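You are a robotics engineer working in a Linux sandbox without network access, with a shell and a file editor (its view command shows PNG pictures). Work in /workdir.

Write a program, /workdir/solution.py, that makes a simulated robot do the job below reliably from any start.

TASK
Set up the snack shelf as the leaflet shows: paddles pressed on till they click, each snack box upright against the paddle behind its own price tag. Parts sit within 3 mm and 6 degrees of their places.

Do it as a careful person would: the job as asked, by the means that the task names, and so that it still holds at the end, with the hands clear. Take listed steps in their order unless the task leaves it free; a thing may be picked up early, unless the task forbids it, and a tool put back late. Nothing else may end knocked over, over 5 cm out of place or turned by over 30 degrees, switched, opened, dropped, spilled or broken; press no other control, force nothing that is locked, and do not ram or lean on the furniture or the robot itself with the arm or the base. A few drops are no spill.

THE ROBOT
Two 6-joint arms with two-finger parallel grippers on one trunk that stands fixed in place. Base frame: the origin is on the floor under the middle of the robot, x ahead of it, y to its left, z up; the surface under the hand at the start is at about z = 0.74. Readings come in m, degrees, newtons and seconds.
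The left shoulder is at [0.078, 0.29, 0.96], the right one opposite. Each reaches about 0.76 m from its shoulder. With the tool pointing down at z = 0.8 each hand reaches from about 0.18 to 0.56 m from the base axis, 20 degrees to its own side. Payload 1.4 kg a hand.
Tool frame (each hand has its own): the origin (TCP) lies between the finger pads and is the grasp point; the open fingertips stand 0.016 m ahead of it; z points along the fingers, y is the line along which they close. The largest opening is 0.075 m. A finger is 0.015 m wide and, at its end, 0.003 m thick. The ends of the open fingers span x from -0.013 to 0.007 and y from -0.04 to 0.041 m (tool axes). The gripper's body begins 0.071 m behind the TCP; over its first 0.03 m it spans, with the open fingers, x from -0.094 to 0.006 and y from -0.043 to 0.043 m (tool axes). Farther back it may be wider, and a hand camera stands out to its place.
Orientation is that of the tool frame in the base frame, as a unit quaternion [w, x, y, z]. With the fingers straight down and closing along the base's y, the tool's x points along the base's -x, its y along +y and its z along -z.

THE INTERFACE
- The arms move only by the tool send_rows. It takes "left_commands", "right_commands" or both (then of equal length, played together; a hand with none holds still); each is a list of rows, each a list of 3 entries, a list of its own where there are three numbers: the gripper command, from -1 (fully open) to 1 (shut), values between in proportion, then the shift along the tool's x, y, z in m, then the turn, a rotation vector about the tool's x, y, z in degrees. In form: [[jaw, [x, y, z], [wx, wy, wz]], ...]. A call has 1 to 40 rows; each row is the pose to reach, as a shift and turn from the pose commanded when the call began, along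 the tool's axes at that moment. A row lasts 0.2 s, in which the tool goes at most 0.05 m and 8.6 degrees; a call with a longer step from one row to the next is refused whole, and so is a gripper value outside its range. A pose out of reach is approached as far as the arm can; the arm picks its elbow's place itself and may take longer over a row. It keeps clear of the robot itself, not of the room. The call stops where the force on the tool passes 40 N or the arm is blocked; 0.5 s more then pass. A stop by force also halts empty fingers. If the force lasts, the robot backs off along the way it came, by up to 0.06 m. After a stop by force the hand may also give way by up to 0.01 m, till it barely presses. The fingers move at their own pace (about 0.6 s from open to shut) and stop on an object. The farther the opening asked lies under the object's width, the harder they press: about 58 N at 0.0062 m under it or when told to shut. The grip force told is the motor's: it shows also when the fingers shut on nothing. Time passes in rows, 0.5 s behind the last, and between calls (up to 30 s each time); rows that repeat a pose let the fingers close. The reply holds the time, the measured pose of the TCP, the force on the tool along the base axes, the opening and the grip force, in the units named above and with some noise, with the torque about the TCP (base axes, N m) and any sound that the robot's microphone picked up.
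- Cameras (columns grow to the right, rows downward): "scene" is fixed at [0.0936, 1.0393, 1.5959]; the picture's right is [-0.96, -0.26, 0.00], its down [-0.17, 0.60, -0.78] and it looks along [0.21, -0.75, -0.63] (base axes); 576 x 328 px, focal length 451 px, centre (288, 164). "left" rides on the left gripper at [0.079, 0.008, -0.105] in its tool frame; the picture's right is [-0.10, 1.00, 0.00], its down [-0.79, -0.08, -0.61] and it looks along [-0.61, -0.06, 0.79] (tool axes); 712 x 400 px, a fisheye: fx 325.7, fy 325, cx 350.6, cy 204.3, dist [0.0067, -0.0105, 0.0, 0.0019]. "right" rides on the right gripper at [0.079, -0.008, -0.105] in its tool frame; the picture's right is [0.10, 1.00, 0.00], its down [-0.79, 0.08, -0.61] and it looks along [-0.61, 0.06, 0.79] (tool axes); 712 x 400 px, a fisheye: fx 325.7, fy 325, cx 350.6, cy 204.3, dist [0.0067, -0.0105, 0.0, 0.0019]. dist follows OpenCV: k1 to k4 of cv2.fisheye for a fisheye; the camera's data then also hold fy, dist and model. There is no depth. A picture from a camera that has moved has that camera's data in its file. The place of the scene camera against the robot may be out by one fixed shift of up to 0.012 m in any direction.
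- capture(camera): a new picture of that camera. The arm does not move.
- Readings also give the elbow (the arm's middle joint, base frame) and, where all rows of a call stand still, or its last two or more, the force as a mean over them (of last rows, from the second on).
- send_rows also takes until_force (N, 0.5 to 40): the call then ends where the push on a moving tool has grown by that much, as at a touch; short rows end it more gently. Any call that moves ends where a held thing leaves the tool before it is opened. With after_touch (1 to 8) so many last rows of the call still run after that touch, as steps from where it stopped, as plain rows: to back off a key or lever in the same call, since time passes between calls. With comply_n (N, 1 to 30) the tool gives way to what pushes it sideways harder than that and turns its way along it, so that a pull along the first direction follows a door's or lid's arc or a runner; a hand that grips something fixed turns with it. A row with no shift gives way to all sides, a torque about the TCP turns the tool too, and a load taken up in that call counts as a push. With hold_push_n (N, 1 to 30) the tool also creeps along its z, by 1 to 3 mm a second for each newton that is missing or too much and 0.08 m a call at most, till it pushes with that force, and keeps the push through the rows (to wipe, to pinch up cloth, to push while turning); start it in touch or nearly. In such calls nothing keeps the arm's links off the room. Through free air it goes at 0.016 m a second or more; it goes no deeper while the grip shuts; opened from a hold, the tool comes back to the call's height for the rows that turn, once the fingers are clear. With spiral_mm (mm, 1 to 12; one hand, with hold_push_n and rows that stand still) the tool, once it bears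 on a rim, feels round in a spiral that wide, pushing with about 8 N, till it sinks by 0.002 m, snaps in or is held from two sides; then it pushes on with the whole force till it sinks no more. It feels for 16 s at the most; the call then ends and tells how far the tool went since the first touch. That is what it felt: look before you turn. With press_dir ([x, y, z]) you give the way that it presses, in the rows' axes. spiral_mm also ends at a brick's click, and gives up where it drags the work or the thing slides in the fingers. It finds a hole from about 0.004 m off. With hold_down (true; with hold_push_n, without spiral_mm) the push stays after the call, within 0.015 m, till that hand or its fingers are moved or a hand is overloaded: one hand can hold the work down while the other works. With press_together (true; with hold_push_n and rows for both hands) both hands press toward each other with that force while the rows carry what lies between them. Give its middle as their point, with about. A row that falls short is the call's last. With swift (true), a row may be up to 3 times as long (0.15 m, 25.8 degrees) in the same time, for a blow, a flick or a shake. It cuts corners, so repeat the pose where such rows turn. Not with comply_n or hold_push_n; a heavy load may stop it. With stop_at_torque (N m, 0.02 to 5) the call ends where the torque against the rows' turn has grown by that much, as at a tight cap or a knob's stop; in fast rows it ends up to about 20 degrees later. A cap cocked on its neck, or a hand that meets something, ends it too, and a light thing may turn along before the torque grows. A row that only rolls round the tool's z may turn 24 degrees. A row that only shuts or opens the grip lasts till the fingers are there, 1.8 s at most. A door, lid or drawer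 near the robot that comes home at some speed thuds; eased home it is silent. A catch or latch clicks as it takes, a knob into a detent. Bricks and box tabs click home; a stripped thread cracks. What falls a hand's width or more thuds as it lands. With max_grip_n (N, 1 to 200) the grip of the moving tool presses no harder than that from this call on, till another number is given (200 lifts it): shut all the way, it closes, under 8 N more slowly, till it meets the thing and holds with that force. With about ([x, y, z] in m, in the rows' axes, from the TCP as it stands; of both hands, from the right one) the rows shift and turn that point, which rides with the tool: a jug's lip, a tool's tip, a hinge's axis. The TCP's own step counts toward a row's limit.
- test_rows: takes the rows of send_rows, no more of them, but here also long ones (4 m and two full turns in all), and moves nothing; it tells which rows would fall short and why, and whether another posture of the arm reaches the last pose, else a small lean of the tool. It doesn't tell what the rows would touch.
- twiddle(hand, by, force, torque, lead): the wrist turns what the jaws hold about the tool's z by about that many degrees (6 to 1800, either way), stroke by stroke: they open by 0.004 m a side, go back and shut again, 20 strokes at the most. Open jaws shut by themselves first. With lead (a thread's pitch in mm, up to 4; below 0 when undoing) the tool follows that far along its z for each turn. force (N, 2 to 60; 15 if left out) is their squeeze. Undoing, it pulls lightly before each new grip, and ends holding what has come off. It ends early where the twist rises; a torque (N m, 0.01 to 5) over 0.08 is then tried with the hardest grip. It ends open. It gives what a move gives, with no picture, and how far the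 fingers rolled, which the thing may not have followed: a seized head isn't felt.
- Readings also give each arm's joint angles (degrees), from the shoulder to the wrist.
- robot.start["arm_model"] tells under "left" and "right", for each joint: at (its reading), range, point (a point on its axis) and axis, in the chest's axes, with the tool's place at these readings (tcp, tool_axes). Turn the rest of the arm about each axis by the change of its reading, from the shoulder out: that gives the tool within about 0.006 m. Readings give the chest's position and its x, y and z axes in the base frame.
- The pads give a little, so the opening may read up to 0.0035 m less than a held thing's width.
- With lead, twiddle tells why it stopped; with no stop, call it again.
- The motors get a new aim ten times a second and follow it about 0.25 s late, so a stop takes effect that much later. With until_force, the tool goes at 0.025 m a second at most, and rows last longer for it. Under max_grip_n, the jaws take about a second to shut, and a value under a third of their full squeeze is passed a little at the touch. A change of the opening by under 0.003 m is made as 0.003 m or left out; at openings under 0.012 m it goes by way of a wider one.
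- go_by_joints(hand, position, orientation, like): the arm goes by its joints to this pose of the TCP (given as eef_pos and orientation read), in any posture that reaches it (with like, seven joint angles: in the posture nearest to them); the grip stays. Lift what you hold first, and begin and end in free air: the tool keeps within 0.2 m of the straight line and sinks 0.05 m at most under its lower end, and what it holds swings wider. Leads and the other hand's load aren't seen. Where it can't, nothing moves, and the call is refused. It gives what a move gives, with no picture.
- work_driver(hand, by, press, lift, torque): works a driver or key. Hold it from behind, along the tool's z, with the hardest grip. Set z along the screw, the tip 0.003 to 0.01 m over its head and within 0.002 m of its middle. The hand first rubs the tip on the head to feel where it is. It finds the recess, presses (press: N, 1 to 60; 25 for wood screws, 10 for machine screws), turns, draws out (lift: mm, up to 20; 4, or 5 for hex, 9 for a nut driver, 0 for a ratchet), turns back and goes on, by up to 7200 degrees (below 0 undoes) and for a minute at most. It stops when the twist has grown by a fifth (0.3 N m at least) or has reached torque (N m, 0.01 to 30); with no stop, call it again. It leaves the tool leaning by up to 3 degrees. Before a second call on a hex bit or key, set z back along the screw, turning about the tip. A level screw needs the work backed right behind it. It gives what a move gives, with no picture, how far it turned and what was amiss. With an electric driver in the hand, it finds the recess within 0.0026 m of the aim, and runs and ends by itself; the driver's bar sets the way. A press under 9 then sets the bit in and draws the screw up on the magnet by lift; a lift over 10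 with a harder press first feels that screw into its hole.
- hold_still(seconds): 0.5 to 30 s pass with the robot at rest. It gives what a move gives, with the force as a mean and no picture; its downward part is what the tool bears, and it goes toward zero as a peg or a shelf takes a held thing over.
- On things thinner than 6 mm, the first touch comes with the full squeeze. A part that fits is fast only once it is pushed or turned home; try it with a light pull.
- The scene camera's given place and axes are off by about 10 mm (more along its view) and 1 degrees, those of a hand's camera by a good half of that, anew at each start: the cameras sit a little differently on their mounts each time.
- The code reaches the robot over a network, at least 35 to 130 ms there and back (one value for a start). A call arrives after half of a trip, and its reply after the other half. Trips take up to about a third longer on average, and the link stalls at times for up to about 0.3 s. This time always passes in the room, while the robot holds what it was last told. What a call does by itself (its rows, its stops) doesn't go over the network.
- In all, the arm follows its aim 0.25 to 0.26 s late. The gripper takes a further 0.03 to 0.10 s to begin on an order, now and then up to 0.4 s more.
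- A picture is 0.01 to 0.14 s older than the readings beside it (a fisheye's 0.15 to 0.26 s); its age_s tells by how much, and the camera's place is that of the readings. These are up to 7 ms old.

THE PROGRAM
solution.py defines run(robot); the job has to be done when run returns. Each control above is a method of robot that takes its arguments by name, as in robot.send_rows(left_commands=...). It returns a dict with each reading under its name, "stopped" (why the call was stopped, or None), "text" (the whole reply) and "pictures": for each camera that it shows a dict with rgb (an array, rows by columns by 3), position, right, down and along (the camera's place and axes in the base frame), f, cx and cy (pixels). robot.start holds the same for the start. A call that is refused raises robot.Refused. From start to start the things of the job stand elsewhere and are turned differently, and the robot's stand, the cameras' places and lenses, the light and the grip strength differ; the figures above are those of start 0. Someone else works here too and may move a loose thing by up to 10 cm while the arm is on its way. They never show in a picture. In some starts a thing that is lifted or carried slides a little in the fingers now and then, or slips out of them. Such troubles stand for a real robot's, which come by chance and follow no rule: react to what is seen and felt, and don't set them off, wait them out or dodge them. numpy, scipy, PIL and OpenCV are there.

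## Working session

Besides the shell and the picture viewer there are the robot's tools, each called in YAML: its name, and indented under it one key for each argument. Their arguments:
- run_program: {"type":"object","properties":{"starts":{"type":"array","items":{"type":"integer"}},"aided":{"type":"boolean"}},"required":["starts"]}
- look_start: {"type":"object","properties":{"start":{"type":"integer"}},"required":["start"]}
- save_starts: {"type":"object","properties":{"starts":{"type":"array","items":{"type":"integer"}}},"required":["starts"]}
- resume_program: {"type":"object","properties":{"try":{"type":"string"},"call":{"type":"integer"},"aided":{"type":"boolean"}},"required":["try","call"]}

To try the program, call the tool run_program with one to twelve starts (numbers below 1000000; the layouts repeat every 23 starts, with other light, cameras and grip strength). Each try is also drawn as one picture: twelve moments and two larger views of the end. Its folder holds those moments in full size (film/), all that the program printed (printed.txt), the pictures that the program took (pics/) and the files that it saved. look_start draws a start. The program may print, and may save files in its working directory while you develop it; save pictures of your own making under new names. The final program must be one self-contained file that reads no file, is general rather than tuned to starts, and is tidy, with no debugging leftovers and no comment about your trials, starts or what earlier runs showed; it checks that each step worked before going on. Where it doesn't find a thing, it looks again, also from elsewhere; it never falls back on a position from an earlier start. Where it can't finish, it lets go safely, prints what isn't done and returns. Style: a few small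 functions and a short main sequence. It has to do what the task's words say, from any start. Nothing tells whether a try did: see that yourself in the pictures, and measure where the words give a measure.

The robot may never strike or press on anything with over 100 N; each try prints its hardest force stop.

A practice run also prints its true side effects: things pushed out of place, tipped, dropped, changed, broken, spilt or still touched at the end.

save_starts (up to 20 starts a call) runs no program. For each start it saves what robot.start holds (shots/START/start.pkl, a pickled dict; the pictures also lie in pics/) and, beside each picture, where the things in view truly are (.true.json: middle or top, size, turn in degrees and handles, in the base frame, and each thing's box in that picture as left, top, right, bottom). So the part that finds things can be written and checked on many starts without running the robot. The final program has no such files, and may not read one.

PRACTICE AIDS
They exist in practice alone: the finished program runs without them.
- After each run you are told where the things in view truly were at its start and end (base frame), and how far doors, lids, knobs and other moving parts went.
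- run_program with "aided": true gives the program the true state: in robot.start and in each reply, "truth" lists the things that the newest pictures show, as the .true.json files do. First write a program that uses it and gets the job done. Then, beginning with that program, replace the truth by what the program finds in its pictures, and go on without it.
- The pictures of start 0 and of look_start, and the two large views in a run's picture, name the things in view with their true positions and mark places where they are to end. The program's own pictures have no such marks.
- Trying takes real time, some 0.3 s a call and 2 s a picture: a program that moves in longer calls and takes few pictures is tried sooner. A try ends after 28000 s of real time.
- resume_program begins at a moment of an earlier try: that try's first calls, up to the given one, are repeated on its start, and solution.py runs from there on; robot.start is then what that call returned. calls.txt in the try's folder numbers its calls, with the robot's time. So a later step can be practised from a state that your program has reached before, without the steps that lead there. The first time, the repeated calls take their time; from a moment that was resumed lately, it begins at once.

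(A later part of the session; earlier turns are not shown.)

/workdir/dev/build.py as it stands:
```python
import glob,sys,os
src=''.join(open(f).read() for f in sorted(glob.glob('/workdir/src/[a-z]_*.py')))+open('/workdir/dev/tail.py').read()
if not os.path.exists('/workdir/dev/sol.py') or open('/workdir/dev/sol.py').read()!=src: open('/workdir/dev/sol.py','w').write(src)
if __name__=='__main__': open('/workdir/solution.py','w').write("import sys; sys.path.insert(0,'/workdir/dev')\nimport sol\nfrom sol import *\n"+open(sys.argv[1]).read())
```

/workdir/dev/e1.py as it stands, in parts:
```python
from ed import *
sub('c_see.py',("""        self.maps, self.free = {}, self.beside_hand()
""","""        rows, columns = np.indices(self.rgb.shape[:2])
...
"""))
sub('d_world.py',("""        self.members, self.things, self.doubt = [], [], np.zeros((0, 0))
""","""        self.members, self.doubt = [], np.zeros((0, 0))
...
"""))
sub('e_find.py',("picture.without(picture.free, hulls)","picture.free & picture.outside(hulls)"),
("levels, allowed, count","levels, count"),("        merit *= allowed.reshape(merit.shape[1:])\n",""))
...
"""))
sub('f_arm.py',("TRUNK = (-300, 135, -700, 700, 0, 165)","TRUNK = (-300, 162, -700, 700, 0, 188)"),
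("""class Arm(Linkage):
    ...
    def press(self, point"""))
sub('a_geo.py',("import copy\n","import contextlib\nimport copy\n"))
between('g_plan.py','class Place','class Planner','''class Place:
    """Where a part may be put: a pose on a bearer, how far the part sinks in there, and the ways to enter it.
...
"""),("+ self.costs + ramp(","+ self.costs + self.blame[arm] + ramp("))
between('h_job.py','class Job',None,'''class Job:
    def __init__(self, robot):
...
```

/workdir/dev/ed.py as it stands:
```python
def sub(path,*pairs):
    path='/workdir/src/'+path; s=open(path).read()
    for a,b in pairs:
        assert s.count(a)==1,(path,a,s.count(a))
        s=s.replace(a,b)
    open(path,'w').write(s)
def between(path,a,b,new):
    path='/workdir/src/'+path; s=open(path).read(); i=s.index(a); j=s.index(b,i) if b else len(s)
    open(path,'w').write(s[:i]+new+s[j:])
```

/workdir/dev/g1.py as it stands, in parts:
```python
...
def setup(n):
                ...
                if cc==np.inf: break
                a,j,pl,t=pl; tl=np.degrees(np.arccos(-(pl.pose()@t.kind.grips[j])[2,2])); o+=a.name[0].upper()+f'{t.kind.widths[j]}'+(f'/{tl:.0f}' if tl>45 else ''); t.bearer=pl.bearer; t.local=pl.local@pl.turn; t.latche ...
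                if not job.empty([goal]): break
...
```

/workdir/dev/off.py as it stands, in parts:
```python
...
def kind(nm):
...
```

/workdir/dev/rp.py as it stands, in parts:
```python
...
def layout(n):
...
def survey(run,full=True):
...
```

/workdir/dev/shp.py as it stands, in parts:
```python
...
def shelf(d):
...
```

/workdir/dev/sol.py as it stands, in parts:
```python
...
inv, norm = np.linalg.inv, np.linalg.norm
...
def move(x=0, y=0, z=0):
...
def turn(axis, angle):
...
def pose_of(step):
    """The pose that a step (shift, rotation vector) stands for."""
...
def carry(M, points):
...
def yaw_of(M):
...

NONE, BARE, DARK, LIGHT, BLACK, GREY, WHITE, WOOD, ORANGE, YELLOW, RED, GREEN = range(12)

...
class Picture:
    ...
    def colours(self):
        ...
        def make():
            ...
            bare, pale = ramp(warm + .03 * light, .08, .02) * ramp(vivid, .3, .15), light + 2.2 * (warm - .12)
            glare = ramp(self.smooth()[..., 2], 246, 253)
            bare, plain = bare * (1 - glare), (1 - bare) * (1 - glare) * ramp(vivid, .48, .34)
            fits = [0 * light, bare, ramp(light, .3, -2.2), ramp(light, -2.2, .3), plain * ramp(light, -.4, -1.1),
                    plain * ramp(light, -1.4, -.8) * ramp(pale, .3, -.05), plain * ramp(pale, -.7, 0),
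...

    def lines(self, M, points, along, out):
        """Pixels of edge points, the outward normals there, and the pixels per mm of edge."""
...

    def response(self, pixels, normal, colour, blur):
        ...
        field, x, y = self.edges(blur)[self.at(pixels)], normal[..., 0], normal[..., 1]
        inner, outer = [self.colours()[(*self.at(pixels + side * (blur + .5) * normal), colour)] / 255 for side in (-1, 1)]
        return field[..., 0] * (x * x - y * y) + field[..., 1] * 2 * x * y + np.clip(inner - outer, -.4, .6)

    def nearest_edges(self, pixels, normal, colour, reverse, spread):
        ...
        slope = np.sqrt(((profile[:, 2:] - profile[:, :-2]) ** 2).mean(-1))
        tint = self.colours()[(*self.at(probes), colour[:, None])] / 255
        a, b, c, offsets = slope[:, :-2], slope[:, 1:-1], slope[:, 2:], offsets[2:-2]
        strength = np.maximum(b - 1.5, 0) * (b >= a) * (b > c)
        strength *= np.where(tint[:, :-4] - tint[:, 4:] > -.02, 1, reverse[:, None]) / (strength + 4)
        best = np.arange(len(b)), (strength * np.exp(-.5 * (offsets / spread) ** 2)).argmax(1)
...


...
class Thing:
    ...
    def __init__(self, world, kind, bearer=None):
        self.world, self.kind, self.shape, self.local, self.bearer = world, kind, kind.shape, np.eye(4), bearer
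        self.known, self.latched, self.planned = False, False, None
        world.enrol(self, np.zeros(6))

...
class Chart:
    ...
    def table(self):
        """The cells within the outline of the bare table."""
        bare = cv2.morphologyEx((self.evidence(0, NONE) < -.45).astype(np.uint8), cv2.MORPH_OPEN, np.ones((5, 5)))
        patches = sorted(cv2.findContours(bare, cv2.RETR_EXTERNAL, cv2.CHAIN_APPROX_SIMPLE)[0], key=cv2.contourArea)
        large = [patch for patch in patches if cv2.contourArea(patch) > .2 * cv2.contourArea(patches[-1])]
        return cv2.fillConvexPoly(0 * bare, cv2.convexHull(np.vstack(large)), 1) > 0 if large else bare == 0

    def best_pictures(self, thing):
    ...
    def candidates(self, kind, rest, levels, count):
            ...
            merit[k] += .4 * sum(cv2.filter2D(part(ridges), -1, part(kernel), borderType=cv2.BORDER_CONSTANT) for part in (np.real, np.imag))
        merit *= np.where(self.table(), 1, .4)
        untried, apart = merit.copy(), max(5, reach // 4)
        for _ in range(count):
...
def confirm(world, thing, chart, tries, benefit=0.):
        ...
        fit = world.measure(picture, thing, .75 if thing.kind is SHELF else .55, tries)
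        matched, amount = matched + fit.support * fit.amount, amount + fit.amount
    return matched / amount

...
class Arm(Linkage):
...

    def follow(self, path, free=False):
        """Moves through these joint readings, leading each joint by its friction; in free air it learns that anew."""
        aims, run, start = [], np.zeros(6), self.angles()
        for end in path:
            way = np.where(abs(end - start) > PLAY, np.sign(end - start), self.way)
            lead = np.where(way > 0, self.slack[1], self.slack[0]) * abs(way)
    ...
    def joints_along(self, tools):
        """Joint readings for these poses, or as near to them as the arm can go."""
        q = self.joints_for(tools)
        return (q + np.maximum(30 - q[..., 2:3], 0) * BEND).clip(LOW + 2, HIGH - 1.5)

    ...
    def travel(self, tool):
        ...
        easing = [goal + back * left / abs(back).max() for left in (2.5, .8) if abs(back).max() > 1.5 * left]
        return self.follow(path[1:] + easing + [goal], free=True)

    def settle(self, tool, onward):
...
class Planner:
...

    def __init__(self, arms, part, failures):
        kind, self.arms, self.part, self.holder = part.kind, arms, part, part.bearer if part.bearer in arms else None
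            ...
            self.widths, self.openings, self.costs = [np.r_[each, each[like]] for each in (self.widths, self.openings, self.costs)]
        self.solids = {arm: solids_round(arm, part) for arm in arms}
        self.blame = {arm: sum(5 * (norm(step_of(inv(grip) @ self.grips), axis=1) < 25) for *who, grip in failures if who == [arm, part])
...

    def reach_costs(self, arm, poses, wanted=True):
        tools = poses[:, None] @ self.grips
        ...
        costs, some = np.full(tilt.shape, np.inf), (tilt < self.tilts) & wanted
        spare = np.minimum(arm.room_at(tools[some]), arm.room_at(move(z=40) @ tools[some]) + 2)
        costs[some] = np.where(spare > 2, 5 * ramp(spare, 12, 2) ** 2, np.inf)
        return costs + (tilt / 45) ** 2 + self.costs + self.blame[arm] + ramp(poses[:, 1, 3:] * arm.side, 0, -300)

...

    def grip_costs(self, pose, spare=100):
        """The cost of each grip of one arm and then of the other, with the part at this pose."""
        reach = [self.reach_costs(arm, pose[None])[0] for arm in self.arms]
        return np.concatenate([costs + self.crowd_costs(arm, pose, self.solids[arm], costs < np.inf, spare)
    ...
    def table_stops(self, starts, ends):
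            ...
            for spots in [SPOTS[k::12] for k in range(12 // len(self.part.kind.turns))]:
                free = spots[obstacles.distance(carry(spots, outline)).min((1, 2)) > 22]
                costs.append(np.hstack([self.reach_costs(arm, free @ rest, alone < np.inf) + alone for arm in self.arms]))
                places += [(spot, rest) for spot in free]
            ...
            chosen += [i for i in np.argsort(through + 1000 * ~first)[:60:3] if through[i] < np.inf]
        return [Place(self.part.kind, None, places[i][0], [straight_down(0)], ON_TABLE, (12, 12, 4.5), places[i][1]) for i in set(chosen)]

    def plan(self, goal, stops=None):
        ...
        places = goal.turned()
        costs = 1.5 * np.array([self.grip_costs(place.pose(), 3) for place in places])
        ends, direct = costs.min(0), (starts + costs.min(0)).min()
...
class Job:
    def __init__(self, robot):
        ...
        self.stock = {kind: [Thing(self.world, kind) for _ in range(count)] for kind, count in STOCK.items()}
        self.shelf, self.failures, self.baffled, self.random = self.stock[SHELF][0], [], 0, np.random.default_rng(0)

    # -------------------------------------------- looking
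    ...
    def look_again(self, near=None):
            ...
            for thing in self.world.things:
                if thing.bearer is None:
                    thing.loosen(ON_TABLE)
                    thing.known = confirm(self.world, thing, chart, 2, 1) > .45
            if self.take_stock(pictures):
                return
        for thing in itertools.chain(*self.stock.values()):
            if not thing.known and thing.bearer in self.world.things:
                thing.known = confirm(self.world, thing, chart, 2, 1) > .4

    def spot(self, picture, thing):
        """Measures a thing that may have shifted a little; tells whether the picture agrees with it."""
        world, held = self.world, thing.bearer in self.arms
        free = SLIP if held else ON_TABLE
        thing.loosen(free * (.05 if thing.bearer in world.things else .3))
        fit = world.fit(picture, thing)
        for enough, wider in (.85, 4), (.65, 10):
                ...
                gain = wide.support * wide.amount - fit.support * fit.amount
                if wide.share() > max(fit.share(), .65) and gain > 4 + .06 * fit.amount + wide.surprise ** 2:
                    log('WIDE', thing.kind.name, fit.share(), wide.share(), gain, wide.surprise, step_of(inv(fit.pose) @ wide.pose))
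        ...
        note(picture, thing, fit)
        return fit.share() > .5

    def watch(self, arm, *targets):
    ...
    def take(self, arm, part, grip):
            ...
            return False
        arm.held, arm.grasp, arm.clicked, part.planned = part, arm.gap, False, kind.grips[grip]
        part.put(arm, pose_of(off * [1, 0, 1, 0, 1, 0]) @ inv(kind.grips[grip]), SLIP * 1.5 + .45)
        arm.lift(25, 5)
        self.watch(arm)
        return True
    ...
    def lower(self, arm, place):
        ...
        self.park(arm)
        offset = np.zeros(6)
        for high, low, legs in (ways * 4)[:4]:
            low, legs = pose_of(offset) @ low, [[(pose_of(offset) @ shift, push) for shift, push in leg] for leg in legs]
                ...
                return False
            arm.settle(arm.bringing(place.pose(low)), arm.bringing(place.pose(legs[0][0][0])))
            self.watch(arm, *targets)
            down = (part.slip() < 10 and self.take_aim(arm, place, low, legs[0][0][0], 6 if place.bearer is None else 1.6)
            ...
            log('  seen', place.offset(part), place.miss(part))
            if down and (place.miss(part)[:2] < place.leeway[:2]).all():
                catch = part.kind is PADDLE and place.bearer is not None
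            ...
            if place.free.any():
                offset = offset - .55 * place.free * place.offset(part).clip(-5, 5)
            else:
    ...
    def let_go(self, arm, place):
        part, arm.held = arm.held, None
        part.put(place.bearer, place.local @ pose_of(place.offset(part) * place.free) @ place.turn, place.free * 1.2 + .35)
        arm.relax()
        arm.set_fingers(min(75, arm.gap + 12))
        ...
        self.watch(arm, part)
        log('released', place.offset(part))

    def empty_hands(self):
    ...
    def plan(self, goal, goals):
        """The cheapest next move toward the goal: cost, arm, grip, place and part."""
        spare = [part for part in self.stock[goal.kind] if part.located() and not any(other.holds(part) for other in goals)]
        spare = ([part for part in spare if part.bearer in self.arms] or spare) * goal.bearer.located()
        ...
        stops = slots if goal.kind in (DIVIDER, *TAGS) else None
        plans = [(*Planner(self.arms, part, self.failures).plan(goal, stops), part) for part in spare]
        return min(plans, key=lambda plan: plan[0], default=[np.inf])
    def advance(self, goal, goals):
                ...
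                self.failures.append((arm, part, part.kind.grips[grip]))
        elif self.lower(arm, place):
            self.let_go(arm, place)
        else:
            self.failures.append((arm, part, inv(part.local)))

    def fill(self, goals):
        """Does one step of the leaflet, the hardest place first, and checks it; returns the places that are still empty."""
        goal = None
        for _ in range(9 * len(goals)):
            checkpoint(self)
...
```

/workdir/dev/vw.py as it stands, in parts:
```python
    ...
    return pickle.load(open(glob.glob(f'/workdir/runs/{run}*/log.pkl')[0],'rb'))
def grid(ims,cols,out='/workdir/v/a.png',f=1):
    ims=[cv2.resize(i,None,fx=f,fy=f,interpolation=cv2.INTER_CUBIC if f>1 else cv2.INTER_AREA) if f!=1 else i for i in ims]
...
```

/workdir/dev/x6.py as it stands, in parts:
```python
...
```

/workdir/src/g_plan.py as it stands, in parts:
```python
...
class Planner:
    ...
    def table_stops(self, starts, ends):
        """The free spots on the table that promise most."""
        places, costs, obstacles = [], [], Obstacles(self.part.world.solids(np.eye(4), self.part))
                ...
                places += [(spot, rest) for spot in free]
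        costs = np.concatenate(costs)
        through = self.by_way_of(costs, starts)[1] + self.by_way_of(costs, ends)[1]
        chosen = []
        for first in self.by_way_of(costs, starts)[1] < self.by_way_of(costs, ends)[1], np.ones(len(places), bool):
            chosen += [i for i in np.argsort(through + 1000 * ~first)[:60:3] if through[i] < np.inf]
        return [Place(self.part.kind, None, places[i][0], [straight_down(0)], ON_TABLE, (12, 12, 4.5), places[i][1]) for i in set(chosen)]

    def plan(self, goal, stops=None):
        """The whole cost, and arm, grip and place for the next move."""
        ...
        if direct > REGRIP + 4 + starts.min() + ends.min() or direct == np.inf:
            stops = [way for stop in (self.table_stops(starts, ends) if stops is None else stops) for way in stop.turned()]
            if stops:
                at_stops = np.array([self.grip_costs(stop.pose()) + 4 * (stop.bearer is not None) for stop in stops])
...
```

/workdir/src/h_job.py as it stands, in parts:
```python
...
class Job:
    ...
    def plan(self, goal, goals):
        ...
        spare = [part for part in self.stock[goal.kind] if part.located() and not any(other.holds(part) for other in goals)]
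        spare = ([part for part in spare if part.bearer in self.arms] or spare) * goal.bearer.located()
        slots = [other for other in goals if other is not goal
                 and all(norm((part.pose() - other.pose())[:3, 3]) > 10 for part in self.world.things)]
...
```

```bash
cd /workdir && cat > /tmp/e.py <<'E'
from ed import *
sub('a_geo.py',("NONE, BARE, DARK, LIGHT, BLACK, GREY, WHITE, WOOD, ORANGE, YELLOW, RED, GREEN = range(12)","x")) if 0 else 0
sub('b_shape.py',("NONE, BARE, DARK, LIGHT, BLACK, GREY, WHITE, WOOD, ORANGE, YELLOW, RED, GREEN = range(12)","NONE, BARE, GLARE, DARK, LIGHT, BLACK, GREY, WHITE, WOOD, ORANGE, YELLOW, RED, GREEN = range(13)")) if 'NONE, BARE' in open('/workdir/src/b_shape.py').read() else sub('a_geo.py',("NONE, BARE, DARK, LIGHT, BLACK, GREY, WHITE, WOOD, ORANGE, YELLOW, RED, GREEN = range(12)","NONE, BARE, GLARE, DARK, LIGHT, BLACK, GREY, WHITE, WOOD, ORANGE, YELLOW, RED, GREEN = range(13)"))
sub('c_see.py',
("""            glare = ramp(self.smooth()[..., 2], 246, 253)
""","""            glare = np.maximum(ramp(self.smooth()[..., 2], 246, 253), bare * ramp(self.smooth()[..., 0], 248, 254))
"""),
("fits = [0 * light, bare, ramp","fits = [0 * light, bare, glare, ramp"),
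("""        inner, outer = [self.colours()[(*self.at(pixels + side * (blur + .5) * normal), colour)] / 255 for side in (-1, 1)]
        return field[..., 0] * (x * x - y * y) + field[..., 1] * 2 * x * y + np.clip(inner - outer, -.4, .6)
""","""        inner, outer = self.tint(pixels - (blur + .5) * normal, colour, True), self.tint(pixels + (blur + .5) * normal, colour)
        return field[..., 0] * (x * x - y * y) + field[..., 1] * 2 * x * y + np.clip(inner - outer, -.4, .6)
"""),
("""    def lines(self, M""","""    def tint(self, pixels, colour, lenient=False):
        \"\"\"How well the pixels fit the colour; if lenient, glare may pass for white.\"\"\"
        where = self.at(pixels)
        return self.colours()[(*where, colour)] / 255 + lenient * (colour == WHITE) * self.colours()[(*where, GLARE)] / 255

    def lines(self, M"""),
("""        tint = self.colours()[(*self.at(probes), colour[:, None])] / 255
""","""        fitting = self.tint(probes[:, :-4], colour[:, None], True) - self.tint(probes[:, 4:], colour[:, None]) > -.02
"""),
("np.where(tint[:, :-4] - tint[:, 4:] > -.02, 1,","np.where(fitting, 1,"))
sub('e_find.py',
("""        bare = cv2.morphologyEx((self.evidence(0, NONE) < -.45).astype(np.uint8), cv2.MORPH_OPEN, np.ones((5, 5)))
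""","""        bare = self.evidence(0, GLARE) - 2 * self.evidence(0, NONE) > .45
        bare = cv2.morphologyEx(bare.astype(np.uint8), cv2.MORPH_OPEN, np.ones((5, 5)))
"""),
("""        merit *= np.where(self.table(), 1, .4)
""","""        merit *= np.maximum(self.table(), .4 * (kind is LEAFLET))
"""),
("""        return cv2.fillConvexPoly(0 * bare, cv2.convexHull(np.vstack(large)), 1) > 0 if large else bare == 0
""","""        return cv2.dilate(cv2.fillConvexPoly(0 * bare, cv2.convexHull(np.vstack(large)), 1), np.ones((7, 7))) if large else 1
"""),
("""        matched, amount = matched + fit.support * fit.amount, amount + fit.amount
""","""        matched, amount = matched + fit.support * fit.amount, amount + fit.amount - .6 * fit.dazzled
"""))
sub('f_arm.py',
("""    def follow(self, path, free=False):
        \"\"\"Moves through these joint readings, leading each joint by its friction; in free air it learns that anew.\"\"\"
        aims, run, start = [], np.zeros(6), self.angles()
        for end in path:
""","""    def follow(self, path, free=False, pace=.7):
        \"\"\"Moves through these joint readings, leading each joint by its friction; in free air it learns that anew.

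        The wrist lags more than the other joints, so it turns by only pace a row.
        \"\"\"
        aims, run, start = [], np.zeros(6), self.angles()
        for end in [q for a, b in zip([start, *path], path) for q in np.linspace(a, b, int(abs(b - a)[3:5].max() / pace) + 2)[1:]]:
"""),
("""        return self.follow(path[1:] + easing + [goal], free=True)
""","""        return self.follow(path[1:] + easing + [goal], free=True, pace=np.inf)
"""),
("""        \"\"\"Joint readings for these poses, or as near to them as the arm can go.\"\"\"
        q = self.joints_for(tools)
""","""        \"\"\"Joint readings for these poses; where the wrist is at a limit, the tool leans rather than miss the point.\"\"\"
        leaning = self.poses_at(self.joints_for(tools).clip(LOW + 2, HIGH - [1.5, 1.5, 1.5, 4, 1.5, 1.5]))
        leaning[..., 3] = tools[..., 3]
        q = self.joints_for(leaning)
"""))
sub('g_plan.py',
("""    def reach_costs(self, arm, poses, wanted=True):""","""    def reach_costs(self, arm, poses, wanted=True, lift=45):"""),
("""        spare = np.minimum(arm.room_at(tools[some]), arm.room_at(move(z=40) @ tools[some]) + 2)
        costs[some] = np.where(spare > 2, 5 * ramp(spare, 12, 2) ** 2, np.inf)
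""","""        spare, above = arm.room_at(tools[some]), arm.room_at(move(z=lift) @ tools[some])
        costs[some] = np.where((spare > 2) & (above > 5 - lift / 8), 4 * ramp(spare, 12, 2) ** 2 + 4 * ramp(above, 10, -3) ** 2, np.inf)
"""),
("""    def grip_costs(self, pose, spare=100):""","""    def grip_costs(self, pose, spare=100, lift=45):"""),
("self.reach_costs(arm, pose[None])[0]","self.reach_costs(arm, pose[None], True, lift)[0]"),
("self.grip_costs(place.pose(), 3) for","self.grip_costs(place.pose(), 3, goal.ways[0][0][2, 3]) for"),
("(12, 12, 4.5), places","(12, 12, 9), places"),
("""    def __init__(self, arms, part, failures):""","""    def __init__(self, arms, part, failures, shunned):"""),
("""        self.solids = {arm""","""        self.shunned = np.reshape(shunned, (-1, 2))
        self.solids = {arm"""),
("""                free = spots[obstacles.distance(carry(spots, outline)).min((1, 2)) > 22]
""","""                free = spots[(obstacles.distance(carry(spots, outline)).min((1, 2)) > 22)
                             & (norm(spots[:, None, :2, 3] - self.shunned, axis=-1) > 50).all(1)]
"""))
sub('d_world.py',("self.known, self.latched, self.planned = False, False, None","self.known, self.latched, self.passing, self.planned = False, False, False, None")) if 'self.known, self.latched' in open('/workdir/src/d_world.py').read() else sub('c_see.py',("self.known, self.latched, self.planned = False, False, None","self.known, self.latched, self.passing, self.planned = False, False, False, None"))
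sub('h_job.py',
("""        self.shelf, self.failures, self.baffled, self.random = self.stock[SHELF][0], [], 0, np.random.default_rng(0)
""","""        self.shelf, self.random = self.stock[SHELF][0], np.random.default_rng(0)
        self.failures, self.shunned, self.trims, self.baffled = [], [], {}, 0
"""),
("""                if thing.bearer is None:
                    thing.loosen(ON_TABLE)
                    thing.known = confirm(self.world, thing, chart, 2, 1) > .45
            if self.take_stock(pictures):
                return
        for thing in itertools.chain(*self.stock.values()):
            if not thing.known and thing.bearer in self.world.things:
                thing.known = confirm(self.world, thing, chart, 2, 1) > .4
""","""                if thing.bearer is None:
                    thing.loosen(ON_TABLE)
                    thing.known = confirm(self.world, thing, chart, 2, 1) > .45
            self.recover(chart, .62)
            if self.take_stock(pictures):
                return
        self.recover(chart, .4)

    def recover(self, chart, enough):
        \"\"\"Takes back the parts that were missed on the shelf, if they are there after all.\"\"\"
        for thing in itertools.chain(*self.stock.values()):
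            if not thing.known and thing.bearer in self.world.things:
                thing.loosen(ON_TABLE * 2)
                thing.known = confirm(self.world, thing, chart, 2, 1) > enough
"""),
("""        free = SLIP if held else ON_TABLE
        thing.loosen(free * (.05 if thing.bearer in world.things else .3))
""","""        free, borne = SLIP if held else ON_TABLE, thing.bearer in world.things
        thing.loosen(free * (.05 if borne else .3))
"""),
("gain > 4 + .06 * fit.amount","gain > 4 + 10 * borne + .06 * fit.amount"),
("        return fit.share() > .5\n","        return fit.share() > .5 or thing.latched\n"),
("""        arm.held, arm.grasp, arm.clicked, part.planned = part, arm.gap, False, kind.grips[grip]
""","""        arm.held, arm.grasp, arm.clicked, part.planned = part, arm.gap, False, kind.grips[grip]
        height = 25 if part.bearer is None else 60
"""),
("        arm.lift(25, 5)\n","        arm.lift(height, 5)\n"),
("""        offset = np.zeros(6)
        for high""","""        offset = trim = self.trims.get((arm, part), 0) * place.free
        for high"""),
("""            arm.settle(arm.bringing(place.pose(low)), arm.bringing(place.pose(legs[0][0][0])))
""","""            if high[2, 3] - low[2, 3] > 50:
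                arm.slide([arm.bringing(place.pose(move(z=(high - low)[2, 3] * .45) @ low))])
            arm.settle(arm.bringing(place.pose(low)), arm.bringing(place.pose(legs[0][0][0])))
"""),
("if down and (place.miss(part)[:2] < place.leeway[:2]).all():","if down and (place.miss(part, pose_of(trim))[:2] < place.leeway[:2]).all():"),
("offset = offset - .55 * place.free * place.offset(part).clip(-5, 5)","offset = offset - .55 * place.free * (place.offset(part) - trim).clip(-5, 5)"),
("""        part, arm.held = arm.held, None
        part.put(place.bearer, place.local @ pose_of(place.offset(part) * place.free) @ place.turn, place.free * 1.2 + .35)
""","""        \"\"\"Releases the part and looks at it; how far it is from where it seemed in the hand trims the next try.\"\"\"
        part, arm.held, seemed = arm.held, None, place.offset(arm.held)
        part.put(place.bearer, place.local @ pose_of(seemed * place.free) @ place.turn, place.free * 1.2 + .35)
"""),
("""        log('released', place.offset(part))
""","""        if place.bearer is not None:
            self.trims[arm, part] = (seemed - place.offset(part)).clip(-4, 4) * [.8, 0, 0, 0, 0, 0]
        log('released', place.offset(part))
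"""),
("if part.located() and not any(other.holds(part) for other in goals)]","if part.located() and (part.passing or not any(other.holds(part) for other in goals))]"),
("Planner(self.arms, part, self.failures)","Planner(self.arms, part, self.failures, self.shunned)"),
("""        elif self.lower(arm, place):
            self.let_go(arm, place)
        else:
            self.failures.append((arm, part, inv(part.local)))
""","""        elif self.lower(arm, place):
            part.passing = place.local is not goal.local
            self.let_go(arm, place)
        elif place.bearer is None and part.slip() < 10:
            self.shunned.append(place.local[:2, 3])
        else:
            self.failures.append((arm, part, inv(part.local)))
"""),
("for _ in range(9 * len(goals)):","for _ in range(15 * len(goals)):"))
E
dev/py /tmp/e.py && dev/py build.py x6.py && grep -n "Planner(" dev/*.py | grep -v sol.py | cut -c1-100; ls runs | grep -E "^0(28|29|3)" | tr '\n' ' '
```

```text
dev/e1.py:367:        plans = [(*Planner(self.arms, part, self.failures).plan(goal, stops), part) fo
028_start13 028_start2 028_start5 029_start1 029_start11 029_start3 029_start7 030_start0 030_start1 030_start13 030_start6 031_start11 031_start13 031_start3 031_start7 031_start9 032_start25 032_start28 032_start32 032_start34 032_start35 032_start38 032_start41 
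```

```bash
cd /workdir && cat > /tmp/e.py <<'E'
from ed import *
sub('h_job.py',
("""        spare = ([part for part in spare if part.bearer in self.arms] or spare) * goal.bearer.located()
""","""        in_the_way = [part for part in spare if norm((part.pose() - goal.pose())[:3, 3]) < 40]
        spare = ([part for part in spare if part.bearer in self.arms] or in_the_way or spare) * goal.bearer.located()
"""))
E
dev/py /tmp/e.py && dev/py build.py x6.py && sed -i 's/t.latched=True$/t.latched=True; t.passing=pl.local is not goal.local/' dev/g1.py && (dev/py g1.py "range(0,12)" > /tmp/r1.txt 2>&1 & dev/py g1.py "range(12,23)" > /tmp/r2.txt 2>&1; wait); cat /tmp/r1.txt /tmp/r2.txt | cut -c1-220; (dev/py rp.py 032_start41 032_start34 032_start28 032_start38 031_start11 031_start3 028_start5 > /tmp/r1.txt 2>&1 & dev/py rp.py 032_start25 032_start32 032_start35 030_start0 030_start6 031_start13 031_start7 > /tmp/r2.txt 2>&1; wait); cat /tmp/r1.txt /tmp/r2.txt
```

```text
0 L42:3 L42L42:8 L42L42:9 R54/45:3 R54:1 R24R33R54:22 R3:1 R3:0 R4:8 R50:1 R50:0 L66:3 R66:2 L66:2 25s
1 L42:4 L42:2 L42:2 R54/68:7 R54/45:3 R54:2 R3/45:3 R3:1 R50:2 R50:1 R50:0 R66:3 L66:3 L66:2 6s
2 L42:6 L42:2 L42L42:8 R54/45:4 R54:1 R33R54:12 R3:1 R3:0 R50:1 R50:0 R50:0 R36:4 L66:3 L66:2 19s
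3 L42:2 L42R42:8 L9R42:17 R54/45:3 R54:1 R54:2 R3:1 R3:0 R50:0 R50:0 R50:0 L66/45:5 L66:3 R66:2 15s
4 R42:5 L42R42:7 R9R42:17 R54:1 R54:1 R54/60:5 R3:0 R3:0 R50:0 R50:0 R50:0 L36/68:9 L66:3 R66:2 10s
5 R42:9 L42R42:10 L9R42:16 R54:0 R54:1 R54R54:8 R3:0 R3:0 R4:8 R50:0 R50:0 L66/52:5 L66:4 R66:1 20s
6 L42:2 R42:2 L42:1 R54/52:4 R54:9 R54/52:3 R3:1 R3:1 R50:1 R50:0 R50:0 L66:3 L66:3 R66:3 8s
7 L42L42:8 L42L42:8 L42L42:8 R54L54:7 R33L33L54:20 :inf L3/45:3 R3:1 R4:15 R50:1 R50:0 R66:3 L66:3 L66:2 46s
8 R42/45:7 L42:4 L42R42:8 R54:1 R54:1 R33R4:11 R3:0 R3:0 R50:0 R50:0 R50:0 L66/45:5 L66:3 R66:2 17s
9 L42R9:28 R42:3 L42R42:9 R4:2 R33R33R54:19 R33L33R54:21 R3:2 R3:0 R4:8 R50:0 R50:0 L66/45:4 R36:4 L66:3 38s
10 L42:0 L42L42:7 L42:7 R4/60:5 R4/45:3 R24R33L54:22 L3:1 R3:1 L50/45:5 R50:1 R50:0 R66:2 L66:2 L66:2 17s
11 L42R42:9 R42/45:6 L42/45R42:13 R4:6 R54R4:8 R54R54:7 R3:1 R3:1 R4:9 R50:0 R50:0 L36/60:8 L66/52:6 R66:2 31s
12 L42/52:20 L42R42:8 R42:8 R4:1 R54:0 R24R33R54:21 R3L3/45:32 R3:0 R4:9 R50:0 R50:0 R36:5 L66/45:4 L66:3 23s
13 L42R42:7 L42:4 L9L42:17 R54:2 R54:2 R54:1 R3:1 R3:0 R50:0 R50:0 R50:0 L66/45:4 L66:3 R66:2 13s
14 L42:1 L42:3 L42L42:8 R4L54:7 R54/52:4 R54:1 L3:1 R3:1 R50/45:3 R50:1 R50:0 R66:3 L66:2 L66:2 19s
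15 R42:2 L42:1 L42:0 R54/60:6 R33R54/68:22 L33L54:13 R3/45:3 R3:1 R50:2 R50:0 R50:0 R66:3 L66:3 L66:2 21s
16 L42:3 R42:3 L42:1 R54/52:4 R54/45:3 R54:2 R3:2 R3:1 R50:1 R50:0 R50:0 L66/45:4 R66:3 L66:3 6s
17 L42:3 R42:3 L42R42:8 R54/52:4 R54:2 R33R54:12 R3:1 R3:1 R50:1 R50:0 R50:0 L66/52:5 L66:3 R66:3 19s
18 L42:2 L42:0 L42:2 L54/52:5 R33L33L54:22 R33R33L4:20 L3/45:3 R3/45:3 L50:2 L50:1 R50:1 R66/52:5 L66:2 L66:2 25s
19 R42:1 L42L42:7 R9R42:16 R54:1 R54:0 R33L33R54:20 R3:0 R3:0 R50:0 R50:0 R50:0 L66:3 L66:2 R66:2 20s
20 L42:1 L42:2 L42:2 R54/68:7 R54:2 R33R4:15 L3:2 R3:1 R4:9 R50:0 R50:0 L66:2 R66:2 L66:2 9s
21 L42:4 L42:1 L42:0 R54/45:3 R33R54:12 R33L33R54:20 R3:1 R3:0 R50:1 R50:0 R50:0 L66:3 L66:2 R66:2 22s
22 L42:2 L42:0 L42:2 R54/52:4 R54:2 R33R33R54:20 R3:2 R3:1 R50:2 R50:0 R50:0 L66:2 R66:2 L66:2 13s
Still running in the background as job /tmp/bash_jobs.1000/bf17cf4da0c1 (pid 11278).
```

```bash
cd /workdir && cat /tmp/r1.txt /tmp/r2.txt; cat > /tmp/t.py <<'E'
from g1 import *
job=setup(7); S=job.steps()
for g,t in zip(S[0],job.stock[TRACK]): t.bearer=g.bearer; t.local=g.local
for t in job.stock[PADDLE]:
    print(t.pose()[:3,3],[round(Planner(job.arms,t,[],[]).plan(g)[0],1) for g in S[1]])
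t=job.stock[PADDLE][0]; P=Planner(job.arms,t,[],[]); s=P.grip_costs(t.pose()); i=np.flatnonzero(s<np.inf); n=len(P.grips)
print([(k//n,P.widths[k%n],(k%48)*7.5,k%n//48,round(s[k],1)) for k in i])
for g in S[1]:
    s=P.grip_costs(g.pose(),3); i=np.flatnonzero(s<np.inf); print([(int(k//n),int(P.widths[k%n]),float((k%48)*7.5),int(k%n//48),round(float(s[k]),1)) for k in i][:14])
E
dev/py /tmp/t.py | sed 's/np\.[a-z0-9]*//g' | cut -c1-600
```

```text
032_start41 sh88 le85 ye90 re86 gr85 tr96 tr95 tr96 ta92 ye71 re80 gr75 di78 di81 ra78 pa69 pa62 MISS:paddle 55s
032_start34 sh70 le85 ye91 re90 gr73 tr95 tr92 tr93 ta63 ye67 re63 gr76 di74 di64 ra76 pa73 pa70 pa66 50s
032_start28 sh68 le93 ye88 re88 gr89 tr94 tr94 tr95 ta86 ye83 re82 gr82 di93 di84 ra80 pa86 pa83 pa86 44s
032_start38 sh89 le86 ye87 re79 gr88 tr92 tr94 tr95 ta80 ye85 re85 gr85 di89 di82 MISS:rack pa87 pa79 pa82 45s
031_start11 sh76 le76 ye88 re88 gr84 tr95 tr94 tr89 ta79 ye80 re78 gr85 di72 di71 ra77 pa79 pa76 pa77 54s
031_start3 sh93 le72 ye84 re80 gr73 tr96 tr95 tr95 ta90 ye82 re83 gr82 di85 di62 ra77 pa85 pa83 pa87 46s
028_start5 sh61 le93 ye87 re86 gr83 tr92 tr93 tr94 ta91 ye84 re79 gr80 di92 di86 ra80 pa82 pa83 pa81 46s
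032_start25 sh92 le80 ye91 re88 gr85 tr96 tr96 tr96 ta73 ye84 re82 gr78 di93 di86 ra86 pa84 pa81 pa80 43s
032_start32 sh70 le91 ye89 re86 gr84 tr95 tr89 tr84 ta75 ye77 re84 gr84 di90 di91 ra79 pa86 pa82 pa80 44s
032_start35 sh79 le86 ye92 re89 gr85 tr96 tr92 tr95 ta77 ye80 re84 gr83 di78 di79 ra78 pa85 pa82 pa76 45s
030_start0 sh90 le86 ye87 re76 gr85 tr95 tr89 tr94 ta88 ye82 re82 gr81 di91 di87 ra76 pa87 pa87 pa86 45s
030_start6 sh90 le86 ye89 re85 gr80 tr96 tr96 tr92 ta84 ye73 re84 gr83 di87 di76 ra81 pa90 pa78 pa69 44s
031_start13 sh91 le87 ye88 re92 gr82 tr96 tr95 tr92 ta68 ye81 re76 gr73 di86 di89 ra76 pa90 pa88 pa81 51s
031_start7 sh91 le87 ye89 re85 gr87 tr95 tr95 tr94 ta83 ye84 re87 gr85 di86 di77 ra83 pa86 pa88 pa80 41s
[ 650.4 -296.4   13. ] [(22.3), (22.4), (22.8)]
[ 589. -224.    0.] [(7.4), (3.7), (1.2)]
[ 520.4 -389.9   13. ] [(19.3), (19.4), (19.9)]
[((1), (33), (37.5), (9), (2.3)), ((1), (33), (45.0), (9), (2.0)), ((1), (33), (52.5), (9), (2.5))]
[(0, 54, 120.0, 0, 1.8), (0, 54, 127.5, 0, 1.4), (0, 54, 135.0, 0, 1.0), (0, 54, 142.5, 0, 0.7), (0, 54, 150.0, 0, 0.4), (0, 54, 157.5, 0, 0.3), (0, 54, 165.0, 0, 0.1), (0, 54, 172.5, 0, 0.0), (0, 54, 112.5, 2, 2.2), (0, 54, 120.0, 2, 1.8), (0, 54, 127.5, 2, 1.4), (0, 54, 135.0, 2, 1.0), (0, 54, 142.5, 2, 0.7), (0, 54, 150.0, 2, 0.4)]
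[(0, 54, 120.0, 0, 1.8), (0, 54, 127.5, 0, 1.4), (0, 54, 135.0, 0, 1.0), (0, 54, 142.5, 0, 0.7), (0, 54, 150.0, 0, 0.4), (0, 54, 157.5, 0, 0.3), (0, 54, 165.0, 0, 0.1), (0, 54, 172.5, 0, 1.6), (0, 54, 112.5, 2, 2.2), (0, 54, 120.0, 2, 1.8), (0, 54, 127.5, 2, 1.4), (0, 54, 135.0, 2, 1.0), (0, 54, 142.5, 2, 0.7), (0, 54, 150.0, 2, 0.4)]
[(0, 54, 120.0, 0, 1.8), (0, 54, 127.5, 0, 1.4), (0, 54, 135.0, 0, 1.0), (0, 54, 142.5, 0, 0.7), (0, 54, 150.0, 0, 0.4), (0, 54, 157.5, 0, 0.3), (0, 54, 165.0, 0, 3.6), (0, 54, 112.5, 2, 2.2), (0, 54, 120.0, 2, 1.8), (0, 54, 127.5, 2, 1.4), (0, 54, 135.0, 2, 1.0), (0, 54, 142.5, 2, 0.7), (0, 54, 150.0, 2, 0.4), (0, 54, 157.5, 2, 0.3)]
```

```bash
cd /workdir && cat > /tmp/t.py <<'E'
from g1 import *
job=setup(7); S=job.steps()
for g,t in zip(S[0],job.stock[TRACK]): t.bearer=g.bearer; t.local=g.local
for g,t in zip(S[1][:2],job.stock[PADDLE][1:]): t.bearer=g.bearer; t.local=g.local; t.latched=True
t=job.stock[PADDLE][0]; P=Planner(job.arms,t,[],[]); g=S[1][2]
s=P.grip_costs(t.pose()); e=P.grip_costs(g.pose(),3); print(s.min(),e.min(),P.plan(g)[0])
st=P.table_stops(s,e); A=np.array([P.grip_costs(x.pose()) for x in st])
for x,a,b,c in zip(st,P.by_way_of(A,s)[1],P.by_way_of(A,e)[1],A): print(x.local[:2,3],round(yaw_of(x.local)),int(x.turn[2,3]>1),round(a),round(b),(c<np.inf).sum()) if a+b<np.inf else print(x.local[:2,3],round(yaw_of(x.local)),int(x.turn[2,3]>1),a,b,(c<np.inf).sum())
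E
dev/py /tmp/t.py | sed 's/np\.[a-z0-9]*//g' | cut -c1-600 | paste - - -
```

```text
1.9971443159626079 0.2500000000000001 22.90398369678831	[ 360. -120.] -90 1 15 19 33	[ 320. -400.] 180 1 19 27 19
[240. 400.] 0 0 22 8 85	[ 280. -160.] -120 1 11 27 29	[ 440. -400.] 180 1 11 22 30
[280. -80.] -120 1 11 27 43	[280. 320.] -120 0 29 10 43	[280. 400.] -120 0 22 10 40
[ 480. -360.] 180 1 11 23 30	[ 320. -120.] -120 1 11 19 39	[ 560. -400.] 180 1 11 19 20
[ 360. -120.] -120 1 19 19 25	[280.   0.] -150 0 22 8 125	[ 400. -360.] -120 1 11 27 24
[280. 280.] -150 0 29 8 72	[ 440. -400.] -120 1 11 19 31	[ 440. -360.] -120 1 11 27 24
[360. 360.] 0 0 29 8 86	[280. 360.] -150 0 22 8 77	[280. -40.] -60 1 11 27 54
[ 480. -360.] -120 1 11 19 26	[320. 160.] -30 0 29 8 113	[320. 200.] -30 0 29 8 112
[320. 240.] -30 0 22 8 111	[ 520. -400.] -120 1 11 19 24	[ 520. -320.] -120 1 11 19 22
[240. 280.] 180 0 22 8 104	[320. 320.] -150 0 29 8 87	[ 560. -320.] -120 1 11 27 15
[320. -80.] -60 1 11 19 56	[360. 400.] -150 0 22 8 81	[280. 280.] -60 0 22 8 48
[240. -40.] -90 1 11 27 30	[ 440. -400.] -150 1 11 24 20	[280. -40.] -90 1 11 27 32
[ 480. -360.] -150 1 11 22 18	[ 320. -120.] -90 1 19 19 28	[ 560. -360.] -150 1 11 27 11
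[440. 320.] 180 0 29 8 94		
```

```bash
cd /workdir && cat > /tmp/t.py <<'E'
from g1 import *
job=setup(7); S=job.steps()
for goals in S[:2]:
    for _ in goals:
        empty=job.empty(goals); plans=[job.plan(g,goals) for g in empty]; i=np.argmax([np.nan_to_num(p[0],posinf=0) for p in plans]); goal=empty[i]
        for leg in range(4):
            cc,*pl=job.plan(goal,goals) if leg else plans[i]
            if cc==np.inf: break
            a,j,pl,t=pl; print(t.kind.name,t.pose()[:3,3],cc,a.name,pl.pose()[:3,3]); t.bearer=pl.bearer; t.local=pl.local@pl.turn; t.latched=True
            if not job.empty([goal]): break
for t in job.stock[PADDLE]:
    if t.bearer is None:
        P=Planner(job.arms,t,[],[]); s=P.grip_costs(t.pose()); e=P.grip_costs(goal.pose(),3); print(t.pose()[:3,3],s.min(),e.min())
        st=P.table_stops(s,e); A=np.array([P.grip_costs(x.pose()) for x in st])
        for x,a,b,c in zip(st,P.by_way_of(A,s)[1],P.by_way_of(A,e)[1],A): print(x.local[:2,3],round(yaw_of(x.local)),int(x.turn[2,3]>1),np.round(a),np.round(b),(c<np.inf).sum(),end=' | ')
E
dev/py /tmp/t.py | sed 's/np\.[a-z0-9]*//g' | cut -c1-1900
```

```text
track [347. 353.   0.] 7.574544244689019 left [240. 320.   0.]
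track [240. 320.   0.] 0.4593442446890186 left [456.6  17.   12.5]
track [581. 358.   0.] 8.149326449882677 left [280. 200.   0.]
track [280. 200.   0.] 0.14400000000000002 left [475.4 196.   12.5]
track [565. 481.   0.] 8.149326449882677 left [280.  80.   0.]
track [280.  80.   0.] 0.14400000000000002 left [466.  106.5  12.5]
paddle [ 589. -224.    0.] 7.426156504895933 right [320.  40.   0.]
paddle [320.  40.   0.] 0.06944444444444467 left [536.3 189.6  26. ]
paddle [ 520.4 -389.9   13. ] 19.83661795775115 right [280.    2.5  13. ]
paddle [280.    2.5  13. ] 11.828284624417819 left [280. 240.   0.]
paddle [280. 240.   0.] 0.6250000000000002 left [517.5  10.6  26. ]
[ 650.4 -296.4   13. ] 1.9971443159626079 0.11111111111111106
[ 360. -160.] -90 1 11.0 19.0 28 | [320. 280.] 150 0 22.0 7.0 106 | [ 360. -400.] 180 1 11.0 27.0 22 | [ 400. -360.] 180 1 11.0 27.0 27 | [ 280. -120.] -120 1 11.0 27.0 39 | [ 440. -360.] 180 1 11.0 25.0 30 | [400. 320.] 150 0 29.0 7.0 72 | [280. 160.] 120 0 29.0 7.0 59 | [280. 400.] -120 0 22.0 7.0 40 | [320. -80.] -90 1 11.0 19.0 32 | [240. 200.] -150 0 22.0 7.0 60 | [320. 160.] 120 0 26.0 7.0 98 | [ 560. -360.] 180 1 11.0 22.0 23 | [240. -40.] -60 1 11.0 27.0 38 | [ 360. -160.] -120 1 19.0 19.0 21 | [ 440. -400.] -120 1 11.0 27.0 31 | [240. 160.] 180 0 22.0 7.0 108 | [ 520. -360.] -120 1 11.0 27.0 23 | [ 560. -400.] -120 1 11.0 27.0 17 | [320. -80.] -60 1 11.0 19.0 56 | [360. 400.] -150 0 22.0 7.0 81 | [240. -80.] -90 1 11.0 27.0 31 | [240. -40.] -90 1 11.0 27.0 30 | [ 360. -400.] -150 1 11.0 27.0 22 | [320. 200.] 180 0 26.0 7.0 112 | [240.  80.] 150 0 29.0 7.0 90 | [ 400. -360.] -150 1 11.0 27.0 16 | [240. 280.] -90 0 22.0 7.0 48 | [240. 400.] -90 0 22.0 7.0 42 | [ 440. -360.] -150 1 11.0 27.0 16 | [280. -40.] -90 1 11.0 27.0 32 | [240. 280.]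 150 0 29.0 7.0 43 | [240. 360.] -90 0 22.0 7.0 43 | [320. 400.] 180 0 22.0 7.0 79 | [ 480. -360.] -150 1 11.0 27.0 18 | [ 560. -400.] -150 1 11.0 27.0 12 | [ 560. -360.] -150 1 11.0 27.0 11 | [280. 320.] 150 0 26.0 7.0 75 | 
```

```bash
cd /workdir && cat > /tmp/e.py <<'E'
from ed import *
between('g_plan.py',"        costs = np.concatenate(costs)\n","    def plan(self",'''        costs = np.concatenate(costs)
        ends, onward = self.by_way_of(costs, ends)
        through = (costs + starts).min(1) + onward
        chosen = np.argsort(through)[np.unique(np.geomspace(1, max(1, np.isfinite(through).sum()), 40).astype(int)) - 1]
        return [Place(self.part.kind, None, places[i][0], [straight_down(0)], ON_TABLE, (12, 12, 9), places[i][1]) for i in chosen], ends

''')
sub('g_plan.py',('''"""The free spots on the table that promise most."""''','''"""The free spots on the table that promise most, and the least cost from each grip to an end by way of any."""'''),
("""            stops = [way for stop in (self.table_stops(starts, ends) if stops is None else stops) for way in stop.turned()]
""","""            if stops is None:
                stops, ends = self.table_stops(starts, ends)
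            stops = [way for stop in stops for way in stop.turned()]
"""))
E
dev/py /tmp/e.py && dev/py build.py x6.py && sed -n '/def table_stops/,$p' src/g_plan.py | head -50; dev/py g1.py "[7,9,12,18,10]" > /tmp/r1.txt 2>&1 & cat > /tmp/v.py <<'E'
from rp import *
r,job,P=survey(sys.argv[1]); tr=layout(r.n); w=job.world; K=eval(sys.argv[2])
G=job.shelf.pose()@inv([M for k,M in tr if k=='shelf'][0])
for t in job.stock[K]: t.known=False
ch=Chart(P,[t for t in w.things if not belong(K,t.kind)]); ims=[]
for t,M in zip(job.stock[K],[G@M for k,M in tr if k==K.name]):
    t.known=True; t.put(None,M,ON_TABLE*[3,3,0,0,0,3]+.1); row=[]
    for p in ch.best_pictures(t)[:4]:
        F=w.fit(p,t,3); print(P.index(p),round(F.support,2),round(F.amount),round(F.dazzled),end=' | ')
        c=p.project(carry(F.pose,t.shape.points)).mean(0).astype(int)
        im=cv2.resize(p.rgb,None,fx=3,fy=3,interpolation=cv2.INTER_CUBIC)
        if F.amount:
            for u,m in zip(p.project(carry(F.pose,F.edge[0])),F.matched): cv2.circle(im,tuple(np.round((u+.5)*3-.5).astype(int).tolist()),1,(0,200,0) if m else (255,0,0),-1)
        im=cv2.copyMakeBorder(im,400,400,400,400,0); row.append(im[c[1]*3+260:c[1]*3+540,c[0]*3+260:c[0]*3+540])
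    ims.append(np.hstack(row)); print()
cv2.imwrite('/workdir/v/a.png',np.vstack(ims)[:,:,::-1])
E
cp /tmp/v.py dev/vt.py; dev/py vt.py 032_start41 PADDLE; wait; cat /tmp/r1.txt
```

```text
    def table_stops(self, starts, ends):
        """The free spots on the table that promise most, and the least cost from each grip to an end by way of any."""
        places, costs, obstacles = [], [], Obstacles(self.part.world.solids(np.eye(4), self.part))
        for rest, _ in self.part.kind.rests[:2]:
            outline = carry(rest, self.part.shape.points[::10]) * [1, 1, 0]
            alone = self.crowd_costs(self.arms[0], rest, [], np.ones(len(self.grips), bool))
            for spots in [SPOTS[k::12] for k in range(12 // len(self.part.kind.turns))]:
                free = spots[(obstacles.distance(carry(spots, outline)).min((1, 2)) > 22)
                             & (norm(spots[:, None, :2, 3] - self.shunned, axis=-1) > 50).all(1)]
                costs.append(np.hstack([self.reach_costs(arm, free @ rest, alone < np.inf) + alone for arm in self.arms]))
                places += [(spot, rest) for spot in free]
        costs = np.concatenate(costs)
        ends, onward = self.by_way_of(costs, ends)
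        through = (costs + starts).min(1) + onward
        chosen = np.argsort(through)[np.unique(np.geomspace(1, max(1, np.isfinite(through).sum()), 40).astype(int)) - 1]
        return [Place(self.part.kind, None, places[i][0], [straight_down(0)], ON_TABLE, (12, 12, 9), places[i][1]) for i in chosen], ends

    def plan(self, goal, stops=None):
        """The whole cost, and arm, grip and place for the next move."""
        if self.holder:
            starts = np.full(2 * len(self.grips), np.inf)
            starts[(self.arms.index(self.holder) + 1) * len(self.grips) - 1] = 0
        else:
            starts = self.grip_costs(self.part.pose())
        places = goal.turned()
        costs = 1.5 * np.array([self.grip_costs(place.pose(), 3, goal.ways[0][0][2, 3]) for place in places])
        ends, direct = costs.min(0), (starts + costs.min(0)).min()
        if direct > REGRIP + 4 + starts.min() + ends.min() or direct == np.inf:
            if stops is None:
                stops, ends = self.table_stops(starts, ends)
            stops = [way for stop in stops for way in stop.turned()]
            if stops:
                at_stops = np.array([self.grip_costs(stop.pose()) + 4 * (stop.bearer is not None) for stop in stops])
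                costs, places = np.r_[costs, at_stops + self.by_way_of(at_stops, ends)[1][:, None]], places + stops
        place, choice = np.unravel_index((costs + starts).argmin(), costs.shape)
        return (costs + starts).min(), self.arms[choice // len(self.grips)], choice % len(self.grips), places[place]
17 0.7 71 0 | 14 0.76 71 0 | 15 0.63 61 0 | 16 0.45 57 14 | 
15 0.63 58 0 | 13 0.86 47 0 | 16 0.55 45 5 | 17 0.48 44 0 | 
15 0.84 72 0 | 18 0.4 65 37 | 16 0.71 59 2 | 17 0.88 49 0 | 
7 L42L42:8 L42L42:8 L42L42:8 R54L54:7 R33R33L54:20 R24R33L4:22 L3/45:3 R3:1 R4:15 R50:1 R50:0 R66:3 L66:3 L66:2 48s
9 L42R9:28 R42:3 L42R42:9 R4:2 R33R33R54:19 R33L33R54:21 R3:2 R3:0 R4:8 R50:0 R50:0 L66/45:4 R36:4 L66:3 37s
12 L42/52:20 L42R42:8 R42:8 R4:1 R54:0 R24R33R54:21 R3L3/45:32 R3:0 R4:9 R50:0 R50:0 R36:5 L66/45:4 L66:3 20s
18 L42:2 L42:0 L42:2 L54/52:5 R33R33L54:21 R33L33L54:20 L3/45:3 R3/45:3 L50:2 L50:1 R50:1 R66/52:5 L66:2 L66:2 25s
10 L42:0 L42L42:7 L42:7 R4/60:5 R4/45:3 R24R33L54:22 L3:1 R3:1 L50/45:5 R50:1 R50:0 R66:2 L66:2 L66:2 15s
```

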